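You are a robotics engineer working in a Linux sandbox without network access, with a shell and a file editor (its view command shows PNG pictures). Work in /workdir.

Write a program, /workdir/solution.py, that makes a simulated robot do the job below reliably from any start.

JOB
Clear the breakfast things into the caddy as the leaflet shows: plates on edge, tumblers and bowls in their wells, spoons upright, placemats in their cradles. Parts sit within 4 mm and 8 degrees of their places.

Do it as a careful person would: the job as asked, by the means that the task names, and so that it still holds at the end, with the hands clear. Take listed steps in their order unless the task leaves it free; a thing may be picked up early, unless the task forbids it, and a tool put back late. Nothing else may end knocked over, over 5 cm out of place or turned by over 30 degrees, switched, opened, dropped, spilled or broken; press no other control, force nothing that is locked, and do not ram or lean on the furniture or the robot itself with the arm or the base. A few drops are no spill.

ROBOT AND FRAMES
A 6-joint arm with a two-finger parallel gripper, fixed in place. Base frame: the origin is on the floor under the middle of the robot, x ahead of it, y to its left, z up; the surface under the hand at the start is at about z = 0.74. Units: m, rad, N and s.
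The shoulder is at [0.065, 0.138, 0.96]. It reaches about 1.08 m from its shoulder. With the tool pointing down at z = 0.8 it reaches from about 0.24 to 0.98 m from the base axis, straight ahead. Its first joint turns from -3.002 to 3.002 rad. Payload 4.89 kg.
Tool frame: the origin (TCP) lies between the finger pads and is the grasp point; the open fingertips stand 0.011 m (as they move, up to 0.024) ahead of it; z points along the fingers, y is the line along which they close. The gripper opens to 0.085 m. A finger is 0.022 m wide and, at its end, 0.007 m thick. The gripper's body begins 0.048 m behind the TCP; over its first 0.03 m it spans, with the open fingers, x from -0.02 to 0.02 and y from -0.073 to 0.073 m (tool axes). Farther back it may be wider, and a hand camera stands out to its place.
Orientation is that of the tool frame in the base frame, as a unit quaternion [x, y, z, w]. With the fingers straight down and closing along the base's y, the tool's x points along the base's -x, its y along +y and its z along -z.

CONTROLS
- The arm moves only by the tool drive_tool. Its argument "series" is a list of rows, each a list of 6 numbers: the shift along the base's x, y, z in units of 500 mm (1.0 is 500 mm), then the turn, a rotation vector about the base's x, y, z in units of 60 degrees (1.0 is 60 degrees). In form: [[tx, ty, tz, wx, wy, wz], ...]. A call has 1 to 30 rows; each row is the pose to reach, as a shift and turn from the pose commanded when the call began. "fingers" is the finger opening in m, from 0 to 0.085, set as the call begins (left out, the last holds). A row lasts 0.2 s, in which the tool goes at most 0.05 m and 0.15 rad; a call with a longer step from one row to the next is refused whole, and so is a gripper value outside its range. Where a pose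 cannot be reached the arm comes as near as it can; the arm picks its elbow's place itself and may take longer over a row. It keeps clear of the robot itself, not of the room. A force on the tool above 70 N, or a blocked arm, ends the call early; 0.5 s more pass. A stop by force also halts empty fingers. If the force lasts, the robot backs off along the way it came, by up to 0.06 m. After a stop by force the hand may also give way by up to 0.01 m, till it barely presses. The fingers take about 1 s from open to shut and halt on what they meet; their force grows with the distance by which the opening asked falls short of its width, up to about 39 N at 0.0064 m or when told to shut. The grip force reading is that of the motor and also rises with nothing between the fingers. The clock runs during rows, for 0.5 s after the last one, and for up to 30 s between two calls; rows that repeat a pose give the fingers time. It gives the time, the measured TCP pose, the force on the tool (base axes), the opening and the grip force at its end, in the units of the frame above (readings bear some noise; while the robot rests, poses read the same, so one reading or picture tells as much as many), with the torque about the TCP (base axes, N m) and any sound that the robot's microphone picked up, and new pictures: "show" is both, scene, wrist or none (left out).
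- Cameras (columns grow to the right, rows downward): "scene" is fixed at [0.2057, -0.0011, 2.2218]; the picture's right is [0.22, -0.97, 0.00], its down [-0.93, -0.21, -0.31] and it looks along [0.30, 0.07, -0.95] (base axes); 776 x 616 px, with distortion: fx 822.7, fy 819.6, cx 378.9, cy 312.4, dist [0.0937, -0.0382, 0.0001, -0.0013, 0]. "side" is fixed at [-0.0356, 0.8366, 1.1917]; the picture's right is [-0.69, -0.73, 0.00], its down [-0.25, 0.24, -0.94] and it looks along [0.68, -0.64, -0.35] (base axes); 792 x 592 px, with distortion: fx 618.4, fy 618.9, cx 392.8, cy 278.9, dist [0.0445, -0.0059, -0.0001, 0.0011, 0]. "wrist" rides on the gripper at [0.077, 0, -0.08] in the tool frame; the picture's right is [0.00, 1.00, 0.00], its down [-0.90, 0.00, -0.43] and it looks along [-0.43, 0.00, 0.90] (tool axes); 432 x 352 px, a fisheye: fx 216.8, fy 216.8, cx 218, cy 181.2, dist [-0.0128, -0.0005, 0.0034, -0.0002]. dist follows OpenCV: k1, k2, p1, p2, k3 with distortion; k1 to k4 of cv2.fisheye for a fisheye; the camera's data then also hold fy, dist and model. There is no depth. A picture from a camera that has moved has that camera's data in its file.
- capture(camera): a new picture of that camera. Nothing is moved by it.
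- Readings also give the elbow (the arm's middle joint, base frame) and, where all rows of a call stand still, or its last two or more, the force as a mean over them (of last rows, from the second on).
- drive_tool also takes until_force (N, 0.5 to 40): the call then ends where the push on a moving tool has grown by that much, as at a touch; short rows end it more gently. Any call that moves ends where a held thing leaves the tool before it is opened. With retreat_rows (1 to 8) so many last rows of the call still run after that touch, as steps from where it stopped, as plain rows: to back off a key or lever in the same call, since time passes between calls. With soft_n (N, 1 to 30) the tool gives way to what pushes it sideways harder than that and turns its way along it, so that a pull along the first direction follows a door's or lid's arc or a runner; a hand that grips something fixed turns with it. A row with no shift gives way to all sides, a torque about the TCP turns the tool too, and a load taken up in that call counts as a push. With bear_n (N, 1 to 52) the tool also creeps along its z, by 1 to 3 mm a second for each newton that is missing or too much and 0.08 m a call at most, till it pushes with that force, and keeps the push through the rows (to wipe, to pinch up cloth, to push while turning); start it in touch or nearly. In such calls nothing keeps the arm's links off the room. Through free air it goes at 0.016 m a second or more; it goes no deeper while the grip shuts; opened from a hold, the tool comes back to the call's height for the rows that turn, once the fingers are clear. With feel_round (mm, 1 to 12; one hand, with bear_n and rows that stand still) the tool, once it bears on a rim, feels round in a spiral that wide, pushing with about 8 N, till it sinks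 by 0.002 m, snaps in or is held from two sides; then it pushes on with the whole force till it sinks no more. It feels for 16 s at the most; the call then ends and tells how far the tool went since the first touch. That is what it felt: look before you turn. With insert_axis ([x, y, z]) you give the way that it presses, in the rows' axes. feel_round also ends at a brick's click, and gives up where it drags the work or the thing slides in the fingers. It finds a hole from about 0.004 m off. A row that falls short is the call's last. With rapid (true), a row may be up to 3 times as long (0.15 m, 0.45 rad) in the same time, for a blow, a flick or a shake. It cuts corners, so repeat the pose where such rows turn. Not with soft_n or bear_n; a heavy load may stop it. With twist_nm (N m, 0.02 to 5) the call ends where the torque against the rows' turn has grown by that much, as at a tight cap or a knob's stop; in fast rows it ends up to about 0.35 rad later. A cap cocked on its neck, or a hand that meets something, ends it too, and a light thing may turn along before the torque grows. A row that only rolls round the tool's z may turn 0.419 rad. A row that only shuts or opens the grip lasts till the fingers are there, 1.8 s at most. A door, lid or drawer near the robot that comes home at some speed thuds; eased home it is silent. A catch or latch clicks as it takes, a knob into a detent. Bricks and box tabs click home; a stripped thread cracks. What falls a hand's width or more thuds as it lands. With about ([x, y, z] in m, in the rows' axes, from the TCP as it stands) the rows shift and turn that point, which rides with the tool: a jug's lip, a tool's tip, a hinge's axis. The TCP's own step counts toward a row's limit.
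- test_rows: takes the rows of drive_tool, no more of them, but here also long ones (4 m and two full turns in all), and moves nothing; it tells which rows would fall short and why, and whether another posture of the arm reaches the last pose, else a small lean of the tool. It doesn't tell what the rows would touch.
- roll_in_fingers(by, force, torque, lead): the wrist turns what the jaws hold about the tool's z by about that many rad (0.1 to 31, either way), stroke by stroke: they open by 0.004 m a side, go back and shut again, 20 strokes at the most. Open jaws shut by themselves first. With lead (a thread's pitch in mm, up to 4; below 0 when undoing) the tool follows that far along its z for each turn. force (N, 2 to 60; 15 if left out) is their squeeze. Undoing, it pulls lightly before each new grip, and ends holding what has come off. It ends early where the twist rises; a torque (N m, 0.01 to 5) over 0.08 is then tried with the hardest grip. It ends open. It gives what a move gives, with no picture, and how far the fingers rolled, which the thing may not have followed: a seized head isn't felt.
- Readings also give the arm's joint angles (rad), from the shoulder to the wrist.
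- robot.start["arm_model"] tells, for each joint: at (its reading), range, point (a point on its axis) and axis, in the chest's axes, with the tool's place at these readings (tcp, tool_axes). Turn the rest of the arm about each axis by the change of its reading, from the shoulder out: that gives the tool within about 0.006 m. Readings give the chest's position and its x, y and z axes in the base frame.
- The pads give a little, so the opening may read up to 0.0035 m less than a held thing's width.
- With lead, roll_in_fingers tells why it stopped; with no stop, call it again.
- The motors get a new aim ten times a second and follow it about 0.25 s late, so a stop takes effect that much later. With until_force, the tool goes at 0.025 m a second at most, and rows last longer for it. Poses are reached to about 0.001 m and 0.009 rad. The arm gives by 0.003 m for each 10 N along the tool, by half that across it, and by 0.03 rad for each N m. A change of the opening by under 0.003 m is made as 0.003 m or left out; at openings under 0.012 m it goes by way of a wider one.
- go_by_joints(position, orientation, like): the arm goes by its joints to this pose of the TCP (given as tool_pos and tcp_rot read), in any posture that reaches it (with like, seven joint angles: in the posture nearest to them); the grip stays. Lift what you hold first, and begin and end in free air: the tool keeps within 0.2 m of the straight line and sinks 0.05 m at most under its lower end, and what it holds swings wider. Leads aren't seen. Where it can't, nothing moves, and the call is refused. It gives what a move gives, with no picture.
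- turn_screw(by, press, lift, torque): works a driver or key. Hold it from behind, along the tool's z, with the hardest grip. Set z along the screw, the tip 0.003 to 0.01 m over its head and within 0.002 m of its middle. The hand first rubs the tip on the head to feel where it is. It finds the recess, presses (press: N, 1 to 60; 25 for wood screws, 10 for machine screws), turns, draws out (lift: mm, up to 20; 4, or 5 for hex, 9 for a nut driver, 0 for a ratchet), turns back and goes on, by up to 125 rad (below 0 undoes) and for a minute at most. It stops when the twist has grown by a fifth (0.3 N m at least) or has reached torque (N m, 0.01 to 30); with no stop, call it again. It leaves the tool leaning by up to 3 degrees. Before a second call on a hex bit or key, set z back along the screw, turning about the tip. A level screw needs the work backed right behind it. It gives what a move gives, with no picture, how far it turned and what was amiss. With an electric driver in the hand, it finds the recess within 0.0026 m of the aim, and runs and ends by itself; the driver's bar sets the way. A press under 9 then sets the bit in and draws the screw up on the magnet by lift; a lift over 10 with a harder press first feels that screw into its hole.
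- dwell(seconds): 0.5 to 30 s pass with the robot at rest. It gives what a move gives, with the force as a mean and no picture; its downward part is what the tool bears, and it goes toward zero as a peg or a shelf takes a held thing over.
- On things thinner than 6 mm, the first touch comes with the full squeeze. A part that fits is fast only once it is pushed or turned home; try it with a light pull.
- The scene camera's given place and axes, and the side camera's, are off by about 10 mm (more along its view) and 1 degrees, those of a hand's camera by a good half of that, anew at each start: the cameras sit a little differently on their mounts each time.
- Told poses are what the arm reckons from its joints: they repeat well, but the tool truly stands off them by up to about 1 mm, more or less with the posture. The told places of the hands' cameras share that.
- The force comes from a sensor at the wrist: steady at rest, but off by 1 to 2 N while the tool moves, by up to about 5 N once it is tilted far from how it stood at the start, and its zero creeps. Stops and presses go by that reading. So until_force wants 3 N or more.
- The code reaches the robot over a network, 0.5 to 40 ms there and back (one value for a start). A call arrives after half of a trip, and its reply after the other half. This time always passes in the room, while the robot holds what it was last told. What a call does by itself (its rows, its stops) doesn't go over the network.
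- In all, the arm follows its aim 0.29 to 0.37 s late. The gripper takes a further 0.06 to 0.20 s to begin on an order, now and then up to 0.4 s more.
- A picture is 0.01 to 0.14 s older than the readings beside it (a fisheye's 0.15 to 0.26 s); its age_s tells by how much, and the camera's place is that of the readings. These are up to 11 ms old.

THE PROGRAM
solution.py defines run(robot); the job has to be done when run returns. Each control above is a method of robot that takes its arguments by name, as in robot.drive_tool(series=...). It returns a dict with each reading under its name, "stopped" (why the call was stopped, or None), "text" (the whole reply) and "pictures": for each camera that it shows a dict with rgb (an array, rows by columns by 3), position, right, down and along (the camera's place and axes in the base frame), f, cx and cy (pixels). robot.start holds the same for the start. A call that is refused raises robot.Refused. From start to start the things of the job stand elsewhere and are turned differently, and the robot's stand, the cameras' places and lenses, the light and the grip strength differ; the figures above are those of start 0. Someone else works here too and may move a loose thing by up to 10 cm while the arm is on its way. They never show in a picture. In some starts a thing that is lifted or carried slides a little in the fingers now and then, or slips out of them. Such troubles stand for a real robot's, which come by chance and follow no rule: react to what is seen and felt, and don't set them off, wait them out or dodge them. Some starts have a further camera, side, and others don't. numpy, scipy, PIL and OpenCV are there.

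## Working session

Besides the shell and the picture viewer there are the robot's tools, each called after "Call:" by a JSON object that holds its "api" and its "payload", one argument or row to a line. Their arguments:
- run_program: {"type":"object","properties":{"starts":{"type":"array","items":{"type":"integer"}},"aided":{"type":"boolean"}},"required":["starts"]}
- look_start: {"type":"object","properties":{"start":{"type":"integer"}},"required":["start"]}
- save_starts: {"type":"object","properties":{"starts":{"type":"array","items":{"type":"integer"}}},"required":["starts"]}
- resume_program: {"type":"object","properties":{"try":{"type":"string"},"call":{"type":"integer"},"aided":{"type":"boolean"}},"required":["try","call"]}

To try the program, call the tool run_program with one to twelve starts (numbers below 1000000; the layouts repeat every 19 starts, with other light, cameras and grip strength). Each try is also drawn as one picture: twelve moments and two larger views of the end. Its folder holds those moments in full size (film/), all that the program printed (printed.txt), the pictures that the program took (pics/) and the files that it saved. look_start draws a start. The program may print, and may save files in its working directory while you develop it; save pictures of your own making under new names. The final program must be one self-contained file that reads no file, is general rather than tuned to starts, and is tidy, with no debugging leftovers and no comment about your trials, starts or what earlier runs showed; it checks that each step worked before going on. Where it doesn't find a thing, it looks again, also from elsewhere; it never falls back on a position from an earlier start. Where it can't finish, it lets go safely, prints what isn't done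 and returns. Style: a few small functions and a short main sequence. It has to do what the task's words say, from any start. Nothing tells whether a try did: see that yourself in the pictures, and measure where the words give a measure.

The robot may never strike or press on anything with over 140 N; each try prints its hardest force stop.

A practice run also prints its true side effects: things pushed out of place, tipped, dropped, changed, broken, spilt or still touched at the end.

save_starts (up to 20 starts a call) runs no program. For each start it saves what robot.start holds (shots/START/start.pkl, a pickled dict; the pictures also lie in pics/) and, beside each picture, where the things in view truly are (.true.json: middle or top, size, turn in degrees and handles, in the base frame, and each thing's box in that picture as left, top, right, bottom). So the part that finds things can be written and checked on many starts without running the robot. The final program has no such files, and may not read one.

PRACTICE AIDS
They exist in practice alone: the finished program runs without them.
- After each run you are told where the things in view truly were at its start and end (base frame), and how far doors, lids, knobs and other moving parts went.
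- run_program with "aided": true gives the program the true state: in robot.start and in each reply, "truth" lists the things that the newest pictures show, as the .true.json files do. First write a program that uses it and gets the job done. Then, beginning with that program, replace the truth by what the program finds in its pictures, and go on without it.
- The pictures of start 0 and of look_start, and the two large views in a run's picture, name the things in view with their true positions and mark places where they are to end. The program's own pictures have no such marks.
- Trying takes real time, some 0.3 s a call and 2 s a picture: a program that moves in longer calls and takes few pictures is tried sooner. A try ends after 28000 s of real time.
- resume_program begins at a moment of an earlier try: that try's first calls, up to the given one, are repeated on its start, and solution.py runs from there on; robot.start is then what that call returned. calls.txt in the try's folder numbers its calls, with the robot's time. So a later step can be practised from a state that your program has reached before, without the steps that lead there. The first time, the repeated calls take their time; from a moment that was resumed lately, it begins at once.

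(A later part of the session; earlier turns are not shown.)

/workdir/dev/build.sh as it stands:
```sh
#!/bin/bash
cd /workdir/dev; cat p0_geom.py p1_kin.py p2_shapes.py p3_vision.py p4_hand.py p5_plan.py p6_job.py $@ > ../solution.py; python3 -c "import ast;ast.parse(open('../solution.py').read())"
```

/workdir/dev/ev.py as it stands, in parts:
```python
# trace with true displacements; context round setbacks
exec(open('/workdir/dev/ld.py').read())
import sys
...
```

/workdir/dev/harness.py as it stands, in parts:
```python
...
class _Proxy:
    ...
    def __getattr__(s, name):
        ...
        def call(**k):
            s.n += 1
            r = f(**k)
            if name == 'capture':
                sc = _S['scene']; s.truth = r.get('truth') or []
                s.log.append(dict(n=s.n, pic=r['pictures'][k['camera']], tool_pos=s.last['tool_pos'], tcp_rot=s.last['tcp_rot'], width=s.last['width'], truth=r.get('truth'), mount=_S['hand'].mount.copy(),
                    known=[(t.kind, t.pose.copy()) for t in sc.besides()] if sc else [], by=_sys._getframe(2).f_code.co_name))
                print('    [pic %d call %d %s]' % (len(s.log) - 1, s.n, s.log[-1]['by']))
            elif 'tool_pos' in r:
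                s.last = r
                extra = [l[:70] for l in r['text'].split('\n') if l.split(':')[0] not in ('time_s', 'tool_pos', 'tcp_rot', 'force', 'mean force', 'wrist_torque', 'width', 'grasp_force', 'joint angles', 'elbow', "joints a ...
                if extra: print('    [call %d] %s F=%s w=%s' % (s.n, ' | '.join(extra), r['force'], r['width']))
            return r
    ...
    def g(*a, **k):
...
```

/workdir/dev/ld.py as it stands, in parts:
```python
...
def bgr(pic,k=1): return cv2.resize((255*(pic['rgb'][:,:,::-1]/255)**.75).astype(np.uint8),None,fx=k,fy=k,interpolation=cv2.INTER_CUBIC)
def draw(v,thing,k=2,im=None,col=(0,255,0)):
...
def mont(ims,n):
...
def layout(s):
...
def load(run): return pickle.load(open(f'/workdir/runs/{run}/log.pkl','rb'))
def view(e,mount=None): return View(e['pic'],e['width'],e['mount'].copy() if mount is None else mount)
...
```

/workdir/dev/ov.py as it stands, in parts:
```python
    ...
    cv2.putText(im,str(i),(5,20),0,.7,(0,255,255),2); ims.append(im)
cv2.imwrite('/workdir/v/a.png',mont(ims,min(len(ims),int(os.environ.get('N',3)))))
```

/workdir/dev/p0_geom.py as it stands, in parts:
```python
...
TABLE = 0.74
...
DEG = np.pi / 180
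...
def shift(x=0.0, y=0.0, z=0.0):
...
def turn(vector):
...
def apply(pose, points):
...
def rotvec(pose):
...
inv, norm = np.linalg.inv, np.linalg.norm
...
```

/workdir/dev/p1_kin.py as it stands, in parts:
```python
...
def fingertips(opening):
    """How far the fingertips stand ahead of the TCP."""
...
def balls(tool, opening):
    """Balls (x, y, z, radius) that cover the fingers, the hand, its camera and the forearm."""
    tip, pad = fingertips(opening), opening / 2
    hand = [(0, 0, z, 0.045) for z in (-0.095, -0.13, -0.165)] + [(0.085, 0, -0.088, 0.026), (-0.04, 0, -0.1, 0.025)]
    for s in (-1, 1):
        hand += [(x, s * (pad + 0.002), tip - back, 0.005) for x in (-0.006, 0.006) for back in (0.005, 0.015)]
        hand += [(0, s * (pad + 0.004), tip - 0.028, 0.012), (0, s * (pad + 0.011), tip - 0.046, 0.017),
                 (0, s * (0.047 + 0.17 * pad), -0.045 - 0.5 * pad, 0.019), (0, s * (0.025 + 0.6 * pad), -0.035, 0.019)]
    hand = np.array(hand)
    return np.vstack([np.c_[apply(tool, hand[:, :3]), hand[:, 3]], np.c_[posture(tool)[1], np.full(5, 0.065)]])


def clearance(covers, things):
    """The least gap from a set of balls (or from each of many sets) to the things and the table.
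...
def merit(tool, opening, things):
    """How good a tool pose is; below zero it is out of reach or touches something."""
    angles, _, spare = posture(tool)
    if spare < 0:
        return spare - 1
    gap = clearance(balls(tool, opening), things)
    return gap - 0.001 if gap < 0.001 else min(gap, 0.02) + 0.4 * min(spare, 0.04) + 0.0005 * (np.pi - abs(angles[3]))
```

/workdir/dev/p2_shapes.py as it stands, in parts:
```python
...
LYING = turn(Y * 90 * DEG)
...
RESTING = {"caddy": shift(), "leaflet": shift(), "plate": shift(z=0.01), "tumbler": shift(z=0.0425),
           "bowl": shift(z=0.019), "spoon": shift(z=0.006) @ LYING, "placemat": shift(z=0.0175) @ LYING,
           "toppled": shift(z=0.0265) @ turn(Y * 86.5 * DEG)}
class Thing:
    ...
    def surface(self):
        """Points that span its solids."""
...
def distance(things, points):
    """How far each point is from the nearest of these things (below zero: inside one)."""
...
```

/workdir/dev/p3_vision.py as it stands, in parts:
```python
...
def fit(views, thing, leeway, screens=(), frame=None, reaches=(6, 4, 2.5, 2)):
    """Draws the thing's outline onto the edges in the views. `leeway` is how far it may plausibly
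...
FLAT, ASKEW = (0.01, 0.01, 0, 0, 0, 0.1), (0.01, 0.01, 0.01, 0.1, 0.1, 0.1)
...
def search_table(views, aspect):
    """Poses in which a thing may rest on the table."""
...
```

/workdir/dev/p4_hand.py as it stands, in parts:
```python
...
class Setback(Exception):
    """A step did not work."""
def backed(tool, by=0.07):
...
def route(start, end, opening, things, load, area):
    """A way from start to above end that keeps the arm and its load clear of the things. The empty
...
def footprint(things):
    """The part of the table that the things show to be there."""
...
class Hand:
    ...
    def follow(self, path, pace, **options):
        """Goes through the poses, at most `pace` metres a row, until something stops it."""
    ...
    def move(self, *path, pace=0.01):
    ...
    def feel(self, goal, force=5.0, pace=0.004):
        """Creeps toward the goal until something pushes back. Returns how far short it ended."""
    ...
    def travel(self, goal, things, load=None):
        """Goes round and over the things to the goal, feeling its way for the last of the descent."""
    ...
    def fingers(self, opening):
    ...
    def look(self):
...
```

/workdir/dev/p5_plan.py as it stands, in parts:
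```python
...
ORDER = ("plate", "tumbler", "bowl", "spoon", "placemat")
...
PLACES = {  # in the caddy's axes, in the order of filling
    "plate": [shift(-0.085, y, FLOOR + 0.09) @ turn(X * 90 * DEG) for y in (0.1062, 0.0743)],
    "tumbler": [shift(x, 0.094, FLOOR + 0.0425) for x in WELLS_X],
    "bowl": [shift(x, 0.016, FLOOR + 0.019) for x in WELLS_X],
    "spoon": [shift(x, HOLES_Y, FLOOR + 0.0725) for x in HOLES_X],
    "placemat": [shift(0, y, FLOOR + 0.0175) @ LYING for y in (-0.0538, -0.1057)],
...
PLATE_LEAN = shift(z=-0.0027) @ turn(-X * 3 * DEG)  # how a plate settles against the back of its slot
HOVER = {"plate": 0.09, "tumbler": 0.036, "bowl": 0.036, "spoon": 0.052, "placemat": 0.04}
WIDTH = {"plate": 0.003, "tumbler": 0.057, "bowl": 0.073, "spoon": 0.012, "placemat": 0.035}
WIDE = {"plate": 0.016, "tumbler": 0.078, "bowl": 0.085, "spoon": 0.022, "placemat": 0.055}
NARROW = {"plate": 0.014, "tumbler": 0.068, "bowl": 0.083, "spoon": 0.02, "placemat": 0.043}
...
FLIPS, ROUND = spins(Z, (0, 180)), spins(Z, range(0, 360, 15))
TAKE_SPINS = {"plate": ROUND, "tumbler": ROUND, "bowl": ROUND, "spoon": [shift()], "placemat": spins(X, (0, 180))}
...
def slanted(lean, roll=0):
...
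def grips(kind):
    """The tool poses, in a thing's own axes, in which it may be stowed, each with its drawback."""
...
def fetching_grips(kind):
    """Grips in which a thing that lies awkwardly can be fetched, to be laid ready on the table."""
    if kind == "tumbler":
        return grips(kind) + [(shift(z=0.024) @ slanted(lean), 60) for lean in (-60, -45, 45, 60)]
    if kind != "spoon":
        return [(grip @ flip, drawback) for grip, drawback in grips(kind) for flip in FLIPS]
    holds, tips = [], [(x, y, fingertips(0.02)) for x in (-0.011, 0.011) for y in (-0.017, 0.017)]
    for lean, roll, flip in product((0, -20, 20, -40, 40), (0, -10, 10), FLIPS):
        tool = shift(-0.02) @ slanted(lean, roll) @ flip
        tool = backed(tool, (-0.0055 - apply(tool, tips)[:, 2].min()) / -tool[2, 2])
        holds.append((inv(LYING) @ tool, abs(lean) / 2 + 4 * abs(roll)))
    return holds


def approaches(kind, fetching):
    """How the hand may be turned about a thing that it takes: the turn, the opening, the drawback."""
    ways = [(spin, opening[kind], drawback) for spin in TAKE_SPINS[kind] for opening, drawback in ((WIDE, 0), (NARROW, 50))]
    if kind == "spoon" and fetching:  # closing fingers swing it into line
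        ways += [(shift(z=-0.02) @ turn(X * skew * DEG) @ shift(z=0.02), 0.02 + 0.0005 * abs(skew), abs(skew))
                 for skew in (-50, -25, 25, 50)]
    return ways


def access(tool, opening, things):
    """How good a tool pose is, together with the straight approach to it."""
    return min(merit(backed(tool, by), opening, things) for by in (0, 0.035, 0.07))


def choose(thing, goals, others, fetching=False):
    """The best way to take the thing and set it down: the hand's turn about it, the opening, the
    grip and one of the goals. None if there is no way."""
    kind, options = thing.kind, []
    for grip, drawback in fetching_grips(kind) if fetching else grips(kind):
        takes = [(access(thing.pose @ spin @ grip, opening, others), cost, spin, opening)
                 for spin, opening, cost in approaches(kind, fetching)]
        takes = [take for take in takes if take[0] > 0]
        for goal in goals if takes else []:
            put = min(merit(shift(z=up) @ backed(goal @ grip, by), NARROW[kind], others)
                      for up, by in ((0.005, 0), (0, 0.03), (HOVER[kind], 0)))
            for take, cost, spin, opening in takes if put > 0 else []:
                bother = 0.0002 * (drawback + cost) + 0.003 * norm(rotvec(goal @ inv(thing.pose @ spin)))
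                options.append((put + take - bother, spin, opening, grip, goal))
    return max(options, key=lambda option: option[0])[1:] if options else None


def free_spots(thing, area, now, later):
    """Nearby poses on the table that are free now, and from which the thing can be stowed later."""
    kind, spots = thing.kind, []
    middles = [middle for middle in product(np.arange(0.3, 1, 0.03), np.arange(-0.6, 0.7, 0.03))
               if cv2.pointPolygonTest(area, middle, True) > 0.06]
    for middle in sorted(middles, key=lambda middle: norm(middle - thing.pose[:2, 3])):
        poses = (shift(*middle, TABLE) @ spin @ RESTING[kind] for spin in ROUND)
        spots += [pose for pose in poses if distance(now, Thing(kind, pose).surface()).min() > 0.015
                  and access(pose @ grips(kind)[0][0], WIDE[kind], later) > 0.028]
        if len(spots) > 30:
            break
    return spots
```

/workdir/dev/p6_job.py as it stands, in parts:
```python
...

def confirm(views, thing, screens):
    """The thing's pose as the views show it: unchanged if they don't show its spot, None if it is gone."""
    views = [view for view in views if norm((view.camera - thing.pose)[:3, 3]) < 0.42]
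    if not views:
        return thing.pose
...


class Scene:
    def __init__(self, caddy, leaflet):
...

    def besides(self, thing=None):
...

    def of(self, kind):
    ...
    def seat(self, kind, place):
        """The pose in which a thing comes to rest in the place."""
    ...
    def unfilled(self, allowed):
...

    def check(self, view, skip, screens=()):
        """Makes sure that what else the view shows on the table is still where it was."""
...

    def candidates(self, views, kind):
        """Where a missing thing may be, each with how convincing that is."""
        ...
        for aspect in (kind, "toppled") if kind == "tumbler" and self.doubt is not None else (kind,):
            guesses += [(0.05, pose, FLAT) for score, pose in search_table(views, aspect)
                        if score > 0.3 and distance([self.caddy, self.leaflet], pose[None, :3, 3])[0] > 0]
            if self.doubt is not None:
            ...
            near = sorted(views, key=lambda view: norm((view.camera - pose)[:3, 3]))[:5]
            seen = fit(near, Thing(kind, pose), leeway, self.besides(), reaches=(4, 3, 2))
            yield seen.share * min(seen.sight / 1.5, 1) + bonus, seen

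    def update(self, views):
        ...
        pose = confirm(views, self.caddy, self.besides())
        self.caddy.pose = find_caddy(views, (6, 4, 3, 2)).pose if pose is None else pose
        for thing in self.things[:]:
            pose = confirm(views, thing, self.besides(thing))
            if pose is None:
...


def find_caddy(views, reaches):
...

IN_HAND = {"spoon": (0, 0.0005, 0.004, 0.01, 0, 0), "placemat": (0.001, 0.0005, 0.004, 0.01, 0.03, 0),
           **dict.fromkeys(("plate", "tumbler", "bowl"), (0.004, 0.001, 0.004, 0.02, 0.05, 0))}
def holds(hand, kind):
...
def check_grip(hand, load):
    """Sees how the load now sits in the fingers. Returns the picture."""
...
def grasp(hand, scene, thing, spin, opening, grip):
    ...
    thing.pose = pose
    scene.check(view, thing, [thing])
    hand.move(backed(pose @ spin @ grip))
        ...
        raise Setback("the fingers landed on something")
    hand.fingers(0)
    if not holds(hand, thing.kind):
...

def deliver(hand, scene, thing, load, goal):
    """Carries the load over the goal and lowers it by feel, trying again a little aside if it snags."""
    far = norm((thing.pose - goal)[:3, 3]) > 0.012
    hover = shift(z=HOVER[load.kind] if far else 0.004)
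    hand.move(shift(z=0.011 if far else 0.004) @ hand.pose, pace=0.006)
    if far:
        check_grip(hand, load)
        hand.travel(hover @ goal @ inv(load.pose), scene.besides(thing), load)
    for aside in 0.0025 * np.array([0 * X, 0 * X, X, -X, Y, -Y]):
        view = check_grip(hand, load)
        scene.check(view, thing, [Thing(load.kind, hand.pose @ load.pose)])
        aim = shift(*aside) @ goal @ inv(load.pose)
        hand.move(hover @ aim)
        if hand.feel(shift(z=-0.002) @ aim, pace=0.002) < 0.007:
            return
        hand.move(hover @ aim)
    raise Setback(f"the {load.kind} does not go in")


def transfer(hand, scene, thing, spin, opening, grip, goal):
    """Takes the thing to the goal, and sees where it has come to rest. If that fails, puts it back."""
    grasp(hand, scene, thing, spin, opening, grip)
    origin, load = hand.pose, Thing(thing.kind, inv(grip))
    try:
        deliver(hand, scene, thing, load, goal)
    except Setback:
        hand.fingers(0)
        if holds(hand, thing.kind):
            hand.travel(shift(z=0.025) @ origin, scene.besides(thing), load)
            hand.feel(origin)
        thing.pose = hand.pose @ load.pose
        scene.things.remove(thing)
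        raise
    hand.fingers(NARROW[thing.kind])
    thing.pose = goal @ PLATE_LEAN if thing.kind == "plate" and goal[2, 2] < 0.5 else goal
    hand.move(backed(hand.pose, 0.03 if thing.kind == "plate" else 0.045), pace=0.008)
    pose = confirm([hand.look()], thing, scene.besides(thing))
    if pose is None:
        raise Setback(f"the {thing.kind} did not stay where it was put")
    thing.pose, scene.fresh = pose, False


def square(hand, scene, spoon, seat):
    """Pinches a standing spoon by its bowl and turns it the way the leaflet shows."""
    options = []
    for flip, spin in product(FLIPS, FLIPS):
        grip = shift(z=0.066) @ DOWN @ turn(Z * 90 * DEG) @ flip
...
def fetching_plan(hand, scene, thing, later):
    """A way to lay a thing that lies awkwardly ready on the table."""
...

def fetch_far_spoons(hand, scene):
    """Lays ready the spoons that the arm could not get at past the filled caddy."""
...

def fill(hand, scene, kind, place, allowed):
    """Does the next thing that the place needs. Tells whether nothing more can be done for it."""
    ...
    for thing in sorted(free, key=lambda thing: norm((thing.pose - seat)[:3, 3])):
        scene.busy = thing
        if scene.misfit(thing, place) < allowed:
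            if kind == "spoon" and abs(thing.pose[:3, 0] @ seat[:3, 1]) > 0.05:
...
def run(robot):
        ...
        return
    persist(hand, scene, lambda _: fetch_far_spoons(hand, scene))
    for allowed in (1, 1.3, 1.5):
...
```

```bash
cd /workdir; sed -i "s/'joint angles', 'elbow',/'stops so far', 'joint angles', 'elbow',/" dev/harness.py; grep -n -m1 -B8 -A6 "stops so far" runs/011_start28/trace.txt | cut -c1-200; echo; grep -B3 -A3 "slipped out" runs/011_start28/trace.txt | cut -c1-200;  grep -B3 "missed the plate" runs/011_start30/trace.txt | cut -c1-200; cd dev; python3 - <<'E'
exec(open('/workdir/dev/ld.py').read())
ims=[]
for run,ids in (('011_start28',(14,15)),('011_start30',(20,21)),('011_start32',(30,35,39,84)),('011_start3',(10,))):
    log=load(run)
    for i in ids:
        e=log[i]; v=view(e); im=bgr(v.lens,1.2)
        for k,p in e['known'][2:]: draw(v,Thing(k,p),1.2,im)
        cv2.putText(im,f'{run[9:]}:{i}',(5,20),0,.7,(0,255,255),2); ims.append(im)
cv2.imwrite('/workdir/v/a.png',mont(ims,3))
E
```

```text
101-    [pic 35 call 137 grasp]
102-  fit grasp bowl n1 share 1.00 sight 1.00 moved [-0.3  1.2 -0. ] 4.1deg err [ 0.4 -0.8  0. ]
103-  fit check spoon n1 share 0.80 sight 0.45 moved [-0.3  0.6 -0. ] 1.8deg err [0.6 0.8 0. ]
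104-    [pic 36 call 142 check_grip]
105-  fit check_grip bowl n1 share 0.97 sight 0.62 moved [ 1.1 -0.  -0.9] 0.2deg err [0.  0.2 1.3]
106-    [pic 37 call 146 check_grip]
107-  fit check_grip bowl n1 share 0.96 sight 0.60 moved [-0.3 -0.9  1.9] 3.0deg err [-1.4 -0.9  1. ]
108-  fit check spoon n1 share 0.47 sight 1.00 moved [-0.4  0.1  0. ] 1.2deg err [ 3.1 -1.3  0. ]
109:    [call 148] stops so far: 1, the hardest at 70 N | stopped in row 19: the force on the tool passed its limit at 70 N (the F=[-0.8, 0.1, 0.5] w=0.0717
110-  feel short 6.4 deliver
111-    [call 149] stops so far: 1, the hardest at 70 N F=[-0.3, -0.6, 0.9] w=0.0832
112-    [call 150] stops so far: 1, the hardest at 70 N F=[-0.3, -0.9, 0.0] w=0.0832
113-    [pic 38 call 151 transfer]
114-  fit transfer bowl n1 share 1.00 sight 1.00 moved [-2.3  0.3 -0. ] 1.9deg err [ 0.2 -0.5  0.2]
115-  misfit 0.58 [-0.4 -2.3 -0. ]

    [pic 14 call 47 grasp]
  fit grasp plate n1 share 0.88 sight 0.77 moved [ 1.7 -0.8 -0. ] 1.4deg err [-0.8 -0.   0. ]
  fit check bowl n1 share 0.99 sight 0.79 moved [ 0.7 -1.2 -0. ] 1.3deg err [-0.3  0.4  0. ]
Looking again: the plate has slipped out
    [pic 15 call 57 tour]
    [pic 16 call 59 tour]
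    [pic 17 call 61 tour]
    [pic 20 call 59 grasp]
  fit grasp plate n1 share 1.00 sight 0.79 moved [-1.   1.7 -0. ] 0.8deg err [ 1.8 -1.3  0. ]
  fit check tumbler n1 share 0.78 sight 1.00 moved [-3.5 -0.2  0. ] 0.0deg err [ 4.4 -0.7 -0.5]
Looking again: the fingers missed the plate
```

View /workdir/v/a.png

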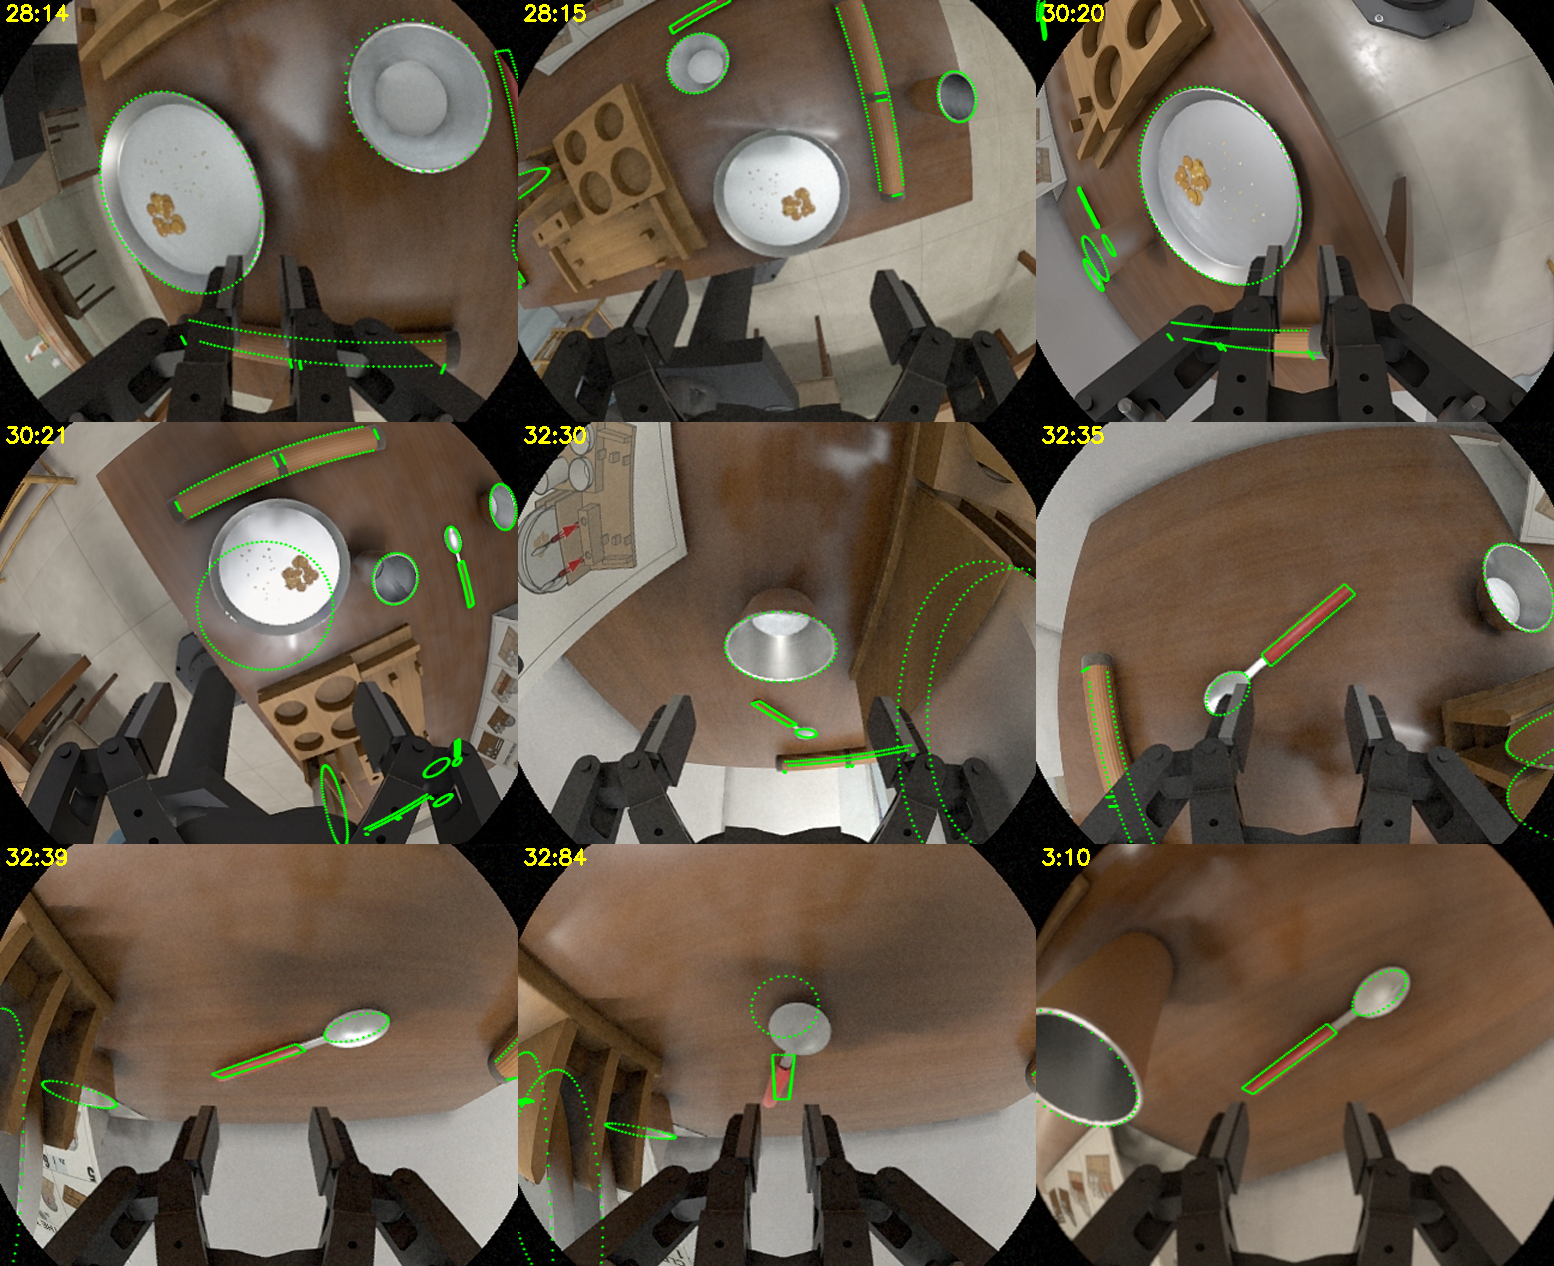

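```bash
cd /workdir/dev; grep -h -A1 "== spoon from.*0.746\] to.*0.746" ../runs/011_start{4,3,30,19,28}/trace.txt | grep == | cut -c1-90; cat > /tmp/q.py <<'E'
exec(open('/workdir/dev/ld.py').read())
tips=[(x, y, fingertips(0.02)) for x in (-0.011, 0.011) for y in (-0.017, 0.017)]
def G(lean,roll,flip,at):
    tool = shift(at) @ slanted(lean, roll) @ flip
    return inv(LYING)@backed(tool, (-0.0055 - apply(tool, tips)[:, 2].min()) / -tool[2, 2])
for s in range(19):
    caddy,leaf,things=layout(s)
    later=[caddy,leaf]+[t for t in things if t.kind=='placemat']+[Thing(k,caddy.pose@p) for k in ORDER[:3] for p in PLACES[k]]
    for sp in [t for t in things if t.kind=='spoon']:
        if access(sp.pose@grips('spoon')[0][0],.022,later)>0: continue
        o=f'{s} {sp.pose[:2,3]}'
        for name,obs in (('late',later),('early',[caddy,leaf]+[t for t in things if t is not sp])):
            o+=' | '+name
            for roll,skew in ((0,0),(10,0),(0,15),(10,15),(0,25),(15,0)):
                b=max(access(sp.pose@shift(z=at)@turn(X*sk*DEG)@shift(z=-at)@G(l,r,f,at),.022+skew*.0005,obs) for l in (0,-20,20,-40,40) for r in {roll,-roll} for f in FLIPS for sk in {skew,-skew} for at in (-.02,-.055))
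                o+=' r%ds%d:%s'%(roll,skew,'%d'%(b*1000) if b>0 else '-')
                if b>.02: break
            if name=='late' and b>.02 and roll==0 and skew==0: break
        print(o,flush=True)
E
OMP_NUM_THREADS=1 python3 /tmp/q.py
```

```text
== spoon from [0.955 0.447 0.746] to [0.81  0.51  0.746] opening 0.022  t=44 cpu=13
== spoon from [1.022 0.258 0.746] to [0.93  0.33  0.746] opening 0.045  t=47 cpu=13
== spoon from [1.017 0.25  0.746] to [0.84  0.42  0.746] opening 0.033  t=100 cpu=16
== spoon from [ 0.933 -0.258  0.746] to [ 0.93  -0.24   0.746] opening 0.033  t=687 cpu=48
== spoon from [ 0.714 -0.216  0.746] to [ 0.69  -0.27   0.746] opening 0.022  t=367 cpu=35
== spoon from [0.837 0.446 0.746] to [0.81  0.42  0.746] opening 0.022  t=272 cpu=24
== spoon from [ 0.712 -0.342  0.746] to [ 0.66  -0.33   0.746] opening 0.033  t=482 cpu=41
0 [0.84 0.45] | late r0s0:37
1 [0.94 0.21] | late r0s0:30
2 [ 0.82 -0.2 ] | late r0s0:37
3 [1.02 0.26] | late r0s0:- r10s0:- r0s15:- r10s15:- r0s25:- r15s0:- | early r0s0:- r10s0:- r0s15:- r10s15:- r0s25:- r15s0:-
3 [ 0.93 -0.26] | late r0s0:- r10s0:36 | early r0s0:- r10s0:36
4 [0.95 0.45] | late r0s0:- r10s0:- r0s15:- r10s15:- r0s25:- r15s0:- | early r0s0:33
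6 [0.88 0.28] | late r0s0:33
6 [ 0.87 -0.31] | late r0s0:36
7 [0.75 0.4 ] | late r0s0:37
8 [ 0.73 -0.33] | late r0s0:37
9 [ 0.71 -0.34] | late r0s0:29
11 [ 0.71 -0.22] | late r0s0:28
12 [0.87 0.38] | late r0s0:28
12 [ 0.85 -0.25] | late r0s0:37
13 [0.95 0.36] | late r0s0:- r10s0:- r0s15:18 r10s15:20 | early r0s0:- r10s0:9 r0s15:15 r10s15:27
13 [ 0.95 -0.2 ] | late r0s0:28
14 [0.81 0.38] | late r0s0:33
14 [ 0.82 -0.26] | late r0s0:37
15 [0.89 0.36] | late r0s0:22
15 [ 0.87 -0.23] | late r0s0:- r10s0:27 | early r0s0:- r10s0:27
16 [0.85 0.38] | late r0s0:36
17 [0.83 0.3 ] | late r0s0:37
17 [ 0.8  -0.31] | late r0s0:37
18 [0.77 0.43] | late r0s0:37
```

```bash
cd /workdir/dev; sed -n 143,152p ../runs/011_start28/calls.txt; cat > /tmp/q.py <<'E'
exec(open('/workdir/dev/ld.py').read())
log=load('011_start32'); e=log[30]; K=[Thing(k,p) for k,p in e['known']]; T=tool(e)
for d in (0,.03,.045,.0565,.07):
    B=balls(backed(T,-d),.085); g=distance([t for t in K if t.kind!='bowl'],B[:,:3])-B[:,3]; i=g.argmin(); print(d,round(g[i]*1000,1),i,apply(inv(backed(T,-d)),B[i,:3])*1000,[t.kind for t in K if abs(distance([t],B[i:i+1,:3])[0]-B[i,3]-g[i])<1e-6])
log=load('011_start28'); ims=[]
for i in (36,37,38):
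    e=log[i]; ims.append(bgr(e['pic'],1.4)); print([(t['name'][6:],t['centre'],t['tilt']) for t in e['truth'] if 'bowl' in t['name']],tool(e)[:3,2],tool(e)[:3,3]*1000)
K=[Thing(k,p) for k,p in log[37]['known']]
for d in (0,.02,.03,.036):
    T=shift(z=-d)@tool(log[37]); B=balls(T,.073); g=distance([t for t in K if t.pose[2,3]>.76 or t.kind=='caddy'],B[:,:3])-B[:,3]; i=g.argmin(); print(d,round(g[i]*1000,1),i,apply(inv(T),B[i,:3])*1000,[t.kind for t in K if abs(distance([t],B[i:i+1,:3])[0]-B[i,3]-g[i])<1e-6])
cv2.imwrite('/workdir/v/a.png',mont(ims,3))
E
python3 /tmp/q.py
```

```text
143 328.9 s drive_tool
144 329.9 s drive_tool
145 331.4 s drive_tool
146 331.4 s capture
147 332.9 s drive_tool
148 337.2 s drive_tool
149 338.8 s drive_tool
150 340.9 s drive_tool
151 340.9 s capture
152 343.3 s drive_tool
0 2.9 19 [ -0.    54.23 -66.25] ['plate']
0.03 4.6 19 [  0.    54.23 -66.25] ['plate']
0.045 4.7 18 [ -0.   53.5 -35.2] ['caddy']
0.0565 2.7 18 [ -0.   53.5 -35.2] ['caddy']
0.07 2.8 18 [ -0.   53.5 -35.2] ['caddy']
[('curry bowl', [0.609, 0.232, 0.77], 0), ('curry bowl', [0.539, -0.079, 0.771], 0)] [ 0.16 -0.14 -0.98] [607.1 232.5 791.2]
[('curry bowl', [0.541, -0.159, 0.81], 4), ('curry bowl', [0.539, -0.079, 0.771], 0)] [ 0.15 -0.13 -0.98] [ 540.9 -156.6  829.6]
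[('curry bowl', [0.54, -0.157, 0.771], 0), ('curry bowl', [0.539, -0.079, 0.771], 0)] [ 0.18 -0.09 -0.98] [ 532.1 -151.9  839.7]
0 18.1 13 [-6.   38.5  10.32] ['tumbler']
0.02 14.0 15 [ 6.   38.5  10.32] ['bowl']
0.03 9.2 7 [  6.   -38.5   10.32] ['caddy']
0.036 3.2 7 [  6.   -38.5   10.32] ['caddy']
```

View /workdir/v/a.png

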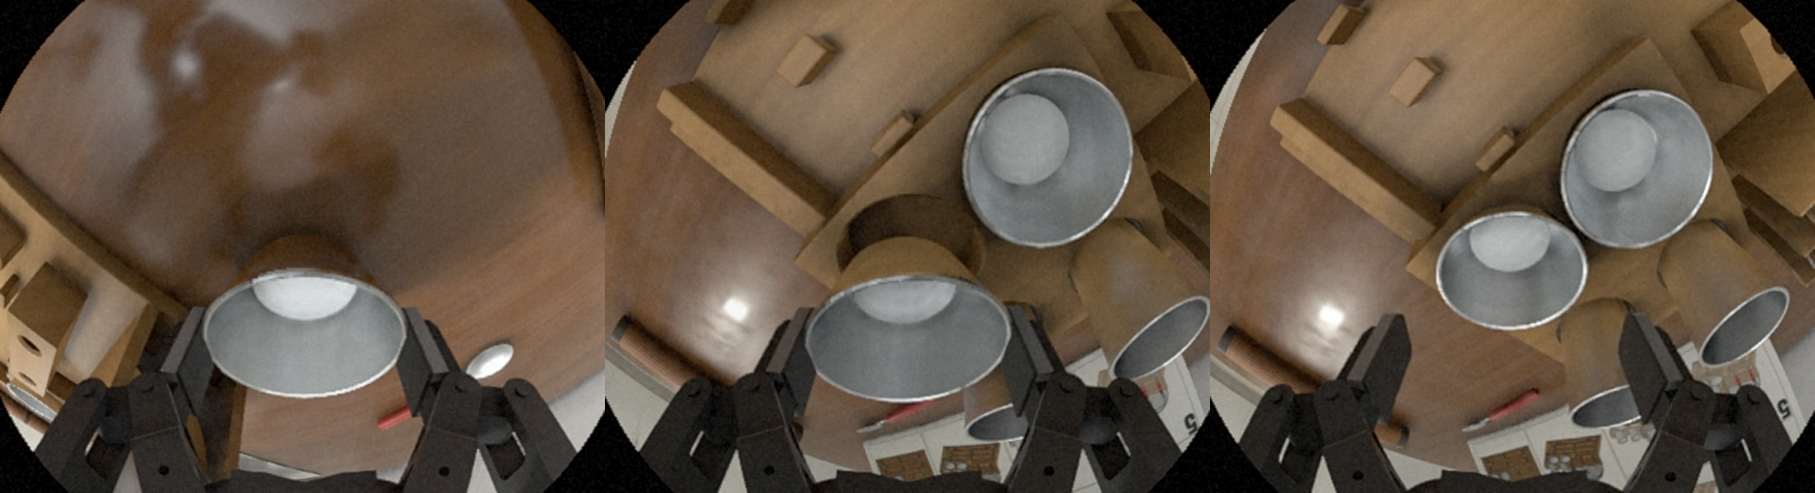

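```bash
cd /workdir/dev; python3 - <<'E'
s=open('p1_kin.py').read()
s=s.replace("(0, s * (pad + 0.011), tip - 0.046, 0.017)","(0, s * (pad + 0.014), tip - 0.046, 0.017)")
s=s.replace("min(gap, 0.02) + 0.4 * min(spare, 0.04) + 0.0005 * (np.pi - abs(angles[3]))","min(gap, 0.02) + 0.15 * min(spare, 0.04) + 0.0004 * (np.pi - abs(angles[3]))")
open('p1_kin.py','w').write(s)

s=open('p5_plan.py').read()
i=s.index("    holds, tips = [], "); j=s.index("def free_spots")
s=s[:i]+'''    holds, tips = [], [(x, y, fingertips(0.02)) for x in (-0.011, 0.011) for y in (-0.017, 0.017)]
    for lean, roll, flip in product((0, -20, 20, -40, 40, -52, 52), (0, -10, 10), FLIPS):
        tool = slanted(lean, roll) @ shift(0.011 * np.clip(lean / 30, -1, 1), 0, -fingertips(0.02)) @ flip
        tool = backed(tool, (-0.0055 - apply(tool, tips)[:, 2].min()) / -tool[2, 2])
        holds.append((inv(LYING) @ shift(-0.02) @ tool, abs(lean) / 2 + 4 * abs(roll)))
    return holds


def approaches(kind, fetching):
    """How the hand may be turned about a thing that it takes: the turn, the opening, the drawback."""
    ways = [(spin, opening[kind], drawback) for spin in TAKE_SPINS[kind] for opening, drawback in ((WIDE, 0), (NARROW, 50))]
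    if kind == "spoon" and fetching:  # closing fingers swing it into line
        ways += [(shift(z=-0.02) @ turn(X * skew * DEG) @ shift(z=0.02), 0.02 + 0.0005 * abs(skew), 4 * abs(skew))
                 for skew in (-25, -15, 15, 25)]
    return ways


def access(tool, opening, things):
    """How good a tool pose is, together with the straight approach to it."""
    return min(merit(backed(tool, by), opening, things) for by in (0, 0.02, 0.045, 0.07))


def takes(thing, grip, others, fetching):
    """The ways to get the thing into the grip: how easy it is, the hand's turn about it, the opening."""
    ways = [(access(thing.pose @ spin @ grip, opening, others), drawback, spin, opening)
            for spin, opening, drawback in approaches(thing.kind, fetching)]
    return [(room - 0.0002 * drawback, spin, opening) for room, drawback, spin, opening in ways if room > 0]


def ease(thing, others):
    """How easily the thing can be fetched from among the others."""
    return max((take[0] - 0.0002 * drawback for grip, drawback in fetching_grips(thing.kind)
                for take in takes(thing, grip, others, True)), default=-1)


def choose(thing, goals, others, fetching=False):
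    """The best way to take the thing and set it down: the hand's turn about it, the opening, the
    grip and one of the goals. None if there is no way."""
    kind, options = thing.kind, []
    for grip, drawback in fetching_grips(kind) if fetching else grips(kind):
        ways = takes(thing, grip, others, fetching)
        for goal in goals if ways else []:
            put = min(merit(shift(z=up) @ backed(goal @ grip, by), NARROW[kind], others)
                      for up, by in ((0.005, 0), (0, 0.03), (HOVER[kind], 0)))
            options += [(put + take - 0.0002 * drawback - 0.003 * norm(rotvec(goal @ inv(thing.pose @ spin))),
                         spin, opening, grip, goal) for take, spin, opening in ways if put > 0]
    return max(options, key=lambda option: option[0])[1:] if options else None


'''+s[j:]
s=s.replace("WIDE[kind], later) > 0.028]","WIDE[kind], later) > 0.02]")
open('p5_plan.py','w').write(s)

s=open('p6_job.py').read()
i=s.index("def confirm("); j=s.index("class Scene")
s=s[:i]+'''def refit(views, thing, leeway, screens, reaches=(6, 4, 2.5, 2)):
    """Fits a thing. A placemat looks much the same all along, so it is tried at several offsets."""
    slides = (0, -0.009, 0.009, -0.018, 0.018, -0.028, 0.028) if thing.kind == "placemat" else (0,)
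    starts = [Thing(thing.kind, thing.pose @ shift(z=slide)) for slide in slides]
    return max((fit(views, start, leeway, screens, reaches=reaches) for start in starts), key=lambda seen: seen.share)


def confirm(views, thing, screens):
    """The thing's pose as the views show it: unchanged if they don't show it well, None if it is gone."""
    views = [view for view in views if norm((view.camera - thing.pose)[:3, 3]) < 0.42]
    if not views:
        return thing.pose
    if thing.kind == "plate" and not thing.resting:  # it can only roll along its slot
        seen = fit(views, thing, (0.005, 0, 0.0005, 0, 0.005, 0), screens, thing.pose)
    else:
        seen = refit(views, thing, FLAT, screens)
    moved = norm((seen.pose - thing.pose)[:3, 3])
    if thing.kind == "spoon" and not thing.resting:  # its hole tells its place better than a picture does
        seen.pose, moved = thing.pose, 0
    if seen.sight > 0.4 and (moved > 0.012 or seen.share < (0.35 if thing.resting else 0.15)):
        return None
    return seen.pose if seen.sight > 0.25 and seen.share > 0.4 and moved < 0.012 else thing.pose


'''+s[j:]
i=s.index("    def check(self"); j=s.index("    def candidates")
s=s[:i]+'''    def check(self, view, things, screens):
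        """Makes sure that those of the things that the view shows are still where they were."""
        for thing in [] if self.fresh else things:
            if thing.resting and confirm([view], thing, [other for other in screens if other is not thing]) is None:
                raise Setback(f"the {thing.kind} has been moved")

'''+s[j:]
s=s.replace('''            seen = fit(near, Thing(kind, pose), leeway, self.besides(), reaches=(4, 3, 2))
            yield seen.share * min(seen.sight / 1.5, 1) + bonus, seen
''','''            seen = refit(near, Thing(kind, pose), leeway, self.besides(), (4, 3, 2))
            lowest = seen.surface()[:, 2].min() - TABLE
            if lowest > -0.01 and min(lowest, distance(self.besides(), seen.surface()).min()) < 0.004:
                yield seen.share * min(seen.sight / 1.5, 1) + bonus, seen
''')
s=s.replace('''for score, pose in search_table(views, aspect)
''','''for score, pose in search_table(views, aspect)[:7]
''')
s=s.replace('''        self.caddy.pose = find_caddy(views, (6, 4, 3, 2)).pose if pose is None else pose
        for thing in self.things[:]:
''','''        motion = (find_caddy(views, (6, 4, 3, 2)).pose if pose is None else pose) @ inv(self.caddy.pose)
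        for thing in [self.caddy] + [thing for thing in self.things if not thing.resting]:
            thing.pose = motion @ thing.pose
        for thing in self.things[:]:
''')
s=s.replace('"placemat": (0.001, 0.0005, 0.004, 0.01, 0.03, 0)','"placemat": (0.003, 0.0005, 0.004, 0.01, 0.03, 0)')
s=s.replace("scene.check(view, thing, [thing])","scene.check(view, scene.besides(thing)[2:], scene.besides())")
i=s.index("def deliver("); j=s.index("def square(")
s=s[:i]+'''def deliver(hand, scene, thing, load, goal):
    """Carries the load over the goal and lowers it by feel. Returns how far short it came to rest."""
    far = norm((thing.pose - goal)[:3, 3]) > 0.012
    hover = shift(z=HOVER[load.kind] if far else 0.004)
    hand.move(shift(z=0.011 if far else 0.004) @ hand.pose, pace=0.006)
    if far:
        check_grip(hand, load)
        hand.travel(hover @ goal @ inv(load.pose), scene.besides(thing), load)
    view = check_grip(hand, load)
    scene.check(view, [scene.caddy], scene.besides(thing) + [Thing(load.kind, hand.pose @ load.pose)])
    aim = goal @ inv(load.pose)
    hand.move(hover @ aim)
    short = hand.feel(shift(z=-0.002) @ aim, pace=0.0014)
    if short > 0.02 or not holds(hand, load.kind):
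        hand.move(hover @ aim)
        raise Setback(f"the {load.kind} did not go in")
    return short


def transfer(hand, scene, thing, spin, opening, grip, goal):
    """Takes the thing to the goal, and sees where it has come to rest. If that fails, puts it back."""
    scene.busy = thing
    grasp(hand, scene, thing, spin, opening, grip)
    origin, load = hand.pose, Thing(thing.kind, inv(grip))
    scene.things.remove(thing)
    try:
        short = deliver(hand, scene, thing, load, goal)
    except Setback:
        hand.follow([hand.pose] * 2, 1, fingers=0)
        if holds(hand, thing.kind):
            hand.travel(shift(z=0.025) @ origin, scene.besides(), load)
            hand.feel(origin, pace=0.002)
        thing.pose = hand.pose @ load.pose
        raise
    hand.fingers(NARROW[thing.kind])
    thing.pose = goal @ PLATE_LEAN if thing.kind == "plate" and goal[2, 2] < 0.5 else goal
    hand.move(backed(hand.pose, 0.03 if thing.kind == "plate" else 0.045), pace=0.008)
    pose = confirm([hand.look()], thing, scene.besides())
    if pose is None or short > 0.007:
        raise Setback(f"the {thing.kind} may not be where it was put")
    thing.pose, scene.fresh = pose, False
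    scene.things.append(thing)


'''+s[j:]
s=s.replace("hand.follow([hand.pose] * 2, 1, fingers=0)","hand.fingers(0)")
i=s.index("def fetch_far_spoons"); j=s.index("def fill(")
s=s[:i]+'''def fetch_awkward(hand, scene):
    """Lays ready what the arm could hardly get at once the things before it are in the caddy."""
    for rank, kind in enumerate(ORDER[1:], 1):
        later = [scene.caddy, scene.leaflet] + [thing for thing in scene.things if thing.kind in ORDER[rank + 1:]]
        later += [Thing(before, scene.seat(before, place)) for before in ORDER[:rank] for place in PLACES[before]]
        for thing in scene.of(kind):
            ease_later = ease(thing, later)
            if ease_later < 0.008 and ease(thing, scene.besides(thing)) > ease_later + 0.005:
                plan = fetching_plan(hand, scene, thing, later)
                if plan:
                    transfer(hand, scene, thing, *plan)
    return True


'''+s[j:]
s=s.replace("fetch_far_spoons(hand, scene))","fetch_awkward(hand, scene))")
s=s.replace('''        scene.busy = thing
        if scene.misfit''','''        if scene.misfit''').replace('''    options = []
    for flip, spin in product''','''    scene.busy, options = spoon, []
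    for flip, spin in product''')
open('p6_job.py','w').write(s)
E
cat > t2.py <<'E'
exec(open('/workdir/dev/ld.py').read())
import sys
def desc(plan,t):
    spin,op,grip,goal=plan; T=t.pose@spin@grip
    if t.kind=='spoon':
        g=LYING@grip; return 'l%d r%d s%d'%(np.degrees(np.arcsin(g[0,2]/np.hypot(g[0,2],g[2,2]))),np.degrees(np.arcsin(g[2,1])),np.degrees(norm(rotvec(spin))))
    return 'l%d'%round(np.degrees(np.arccos(-T[2,2])))+('n' if op<WIDE[t.kind] else '')
class H: pass
for s in map(int,sys.argv[1:]):
    caddy,leaf,things=layout(s); o=f'{s}: '; hand=H(); hand.area=footprint(things+[caddy,leaf]); T0=time.time()
    sc=Scene(caddy,leaf); sc.things=things
    def transfer(hand,scene,t,spin,op,grip,goal):
        global o
        oth=scene.besides(t); g=min(clearance(balls(backed(t.pose@spin@grip,b),op),oth) for b in (0,.02,.045,.07)); g2=clearance(balls(shift(z=.005)@goal@grip,NARROW[t.kind]),oth)
        fetch=goal[2,3]<TABLE+RESTING[t.kind][2,3]+.002
        o+=' %s%s[%s%s]'%('F' if fetch else '',t.kind[:2] if t.kind!='placemat' else 'ma',desc((spin,op,grip,goal),t),' g%d/%d'%(min(g,.099)*1000,min(g2,.099)*1000) if min(g,g2)<.006 else '')
        if os.environ.get('ROUTE'):
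            ld=Thing(t.kind,inv(grip)); p=route(shift(z=.011)@t.pose@spin@grip,shift(z=HOVER[t.kind])@goal@grip,WIDTH[t.kind],oth,ld,hand.area)
            if p is None: o+='NOROUTE'
        t.pose=goal@PLATE_LEAN if t.kind=='plate' else goal
    def square(hand,scene,sp,seat): sp.pose=seat
    fetch_awkward(hand,sc); o+=' |'
    for kind,pl in sc.unfilled(1):
        for _ in range(4):
            if fill(hand,sc,kind,pl,1): break
    print(o,'UNFILLED' if sc.unfilled(1) else '','%.0fs'%(time.time()-T0),flush=True)
E
export OMP_NUM_THREADS=1 ROUTE=1; (timeout 560 python3 t2.py 0 1 2 3 4 5 6 7 8 9 > /tmp/a.txt 2>&1 &  timeout 560 python3 t2.py 10 11 12 13 14 15 16 17 18 > /tmp/b.txt 2>&1; wait); cat /tmp/a.txt /tmp/b.txt
```

```text
0:  | pl[l22] pl[l22] tu[l0] tu[l0] bo[l0] bo[l24] Fsp[l20 r0 s0] sp[l-39 r0 s0] sp[l-39 r0 s0] ma[l15 g44/5] ma[l0 g45/5]  18s
1:  | pl[l22] pl[l22] tu[l0] tu[l0] bo[l0] bo[l0] Fsp[l0 r0 s0] sp[l-39 r0 s0] sp[l-39 r0 s0] ma[l15 g44/5] ma[l0 g45/5]  20s
/workdir/dev/t2.py:7: RuntimeWarning: invalid value encountered in arccos
  return 'l%d'%round(np.degrees(np.arccos(-T[2,2])))+('n' if op<WIDE[t.kind] else '')
Traceback (most recent call last):
  File "/workdir/dev/t2.py", line 25, in <module>
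    if fill(hand,sc,kind,pl,1): break
       ~~~~^^^^^^^^^^^^^^^^^^^
  File "<string>", line 280, in fill
  File "/workdir/dev/t2.py", line 16, in transfer
    o+=' %s%s[%s%s]'%('F' if fetch else '',t.kind[:2] if t.kind!='placemat' else 'ma',desc((spin,op,grip,goal),t),' g%d/%d'%(min(g,.099)*1000,min(g2,.099)*1000) if min(g,g2)<.006 else '')
                                                                                      ~~~~^^^^^^^^^^^^^^^^^^^^^^^
  File "/workdir/dev/t2.py", line 7, in desc
    return 'l%d'%round(np.degrees(np.arccos(-T[2,2])))+('n' if op<WIDE[t.kind] else '')
                 ~~~~~^^^^^^^^^^^^^^^^^^^^^^^^^^^^^^^^
ValueError: cannot convert float NaN to integer
10:  | pl[l22] pl[l22] tu[l15] tu[l0] bo[l0] bo[l12] sp[l-39 r0 s0] sp[l-39 r0 s0] ma[l15 g44/5] ma[l0 g45/5]  16s
11:  | pl[l22] pl[l22] tu[l0] tu[l0] bo[l0] bo[l0] Fsp[l0 r10 s0] sp[l-39 r0 s0] sp[l-39 r0 s0] ma[l15 g44/5] ma[l0 g45/5]  21s
/workdir/dev/t2.py:7: RuntimeWarning: invalid value encountered in arccos
  return 'l%d'%round(np.degrees(np.arccos(-T[2,2])))+('n' if op<WIDE[t.kind] else '')
Traceback (most recent call last):
  File "/workdir/dev/t2.py", line 25, in <module>
    if fill(hand,sc,kind,pl,1): break
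       ~~~~^^^^^^^^^^^^^^^^^^^
  File "<string>", line 280, in fill
  File "/workdir/dev/t2.py", line 16, in transfer
    o+=' %s%s[%s%s]'%('F' if fetch else '',t.kind[:2] if t.kind!='placemat' else 'ma',desc((spin,op,grip,goal),t),' g%d/%d'%(min(g,.099)*1000,min(g2,.099)*1000) if min(g,g2)<.006 else '')
                                                                                      ~~~~^^^^^^^^^^^^^^^^^^^^^^^
  File "/workdir/dev/t2.py", line 7, in desc
    return 'l%d'%round(np.degrees(np.arccos(-T[2,2])))+('n' if op<WIDE[t.kind] else '')
                 ~~~~~^^^^^^^^^^^^^^^^^^^^^^^^^^^^^^^^
ValueError: cannot convert float NaN to integer
```

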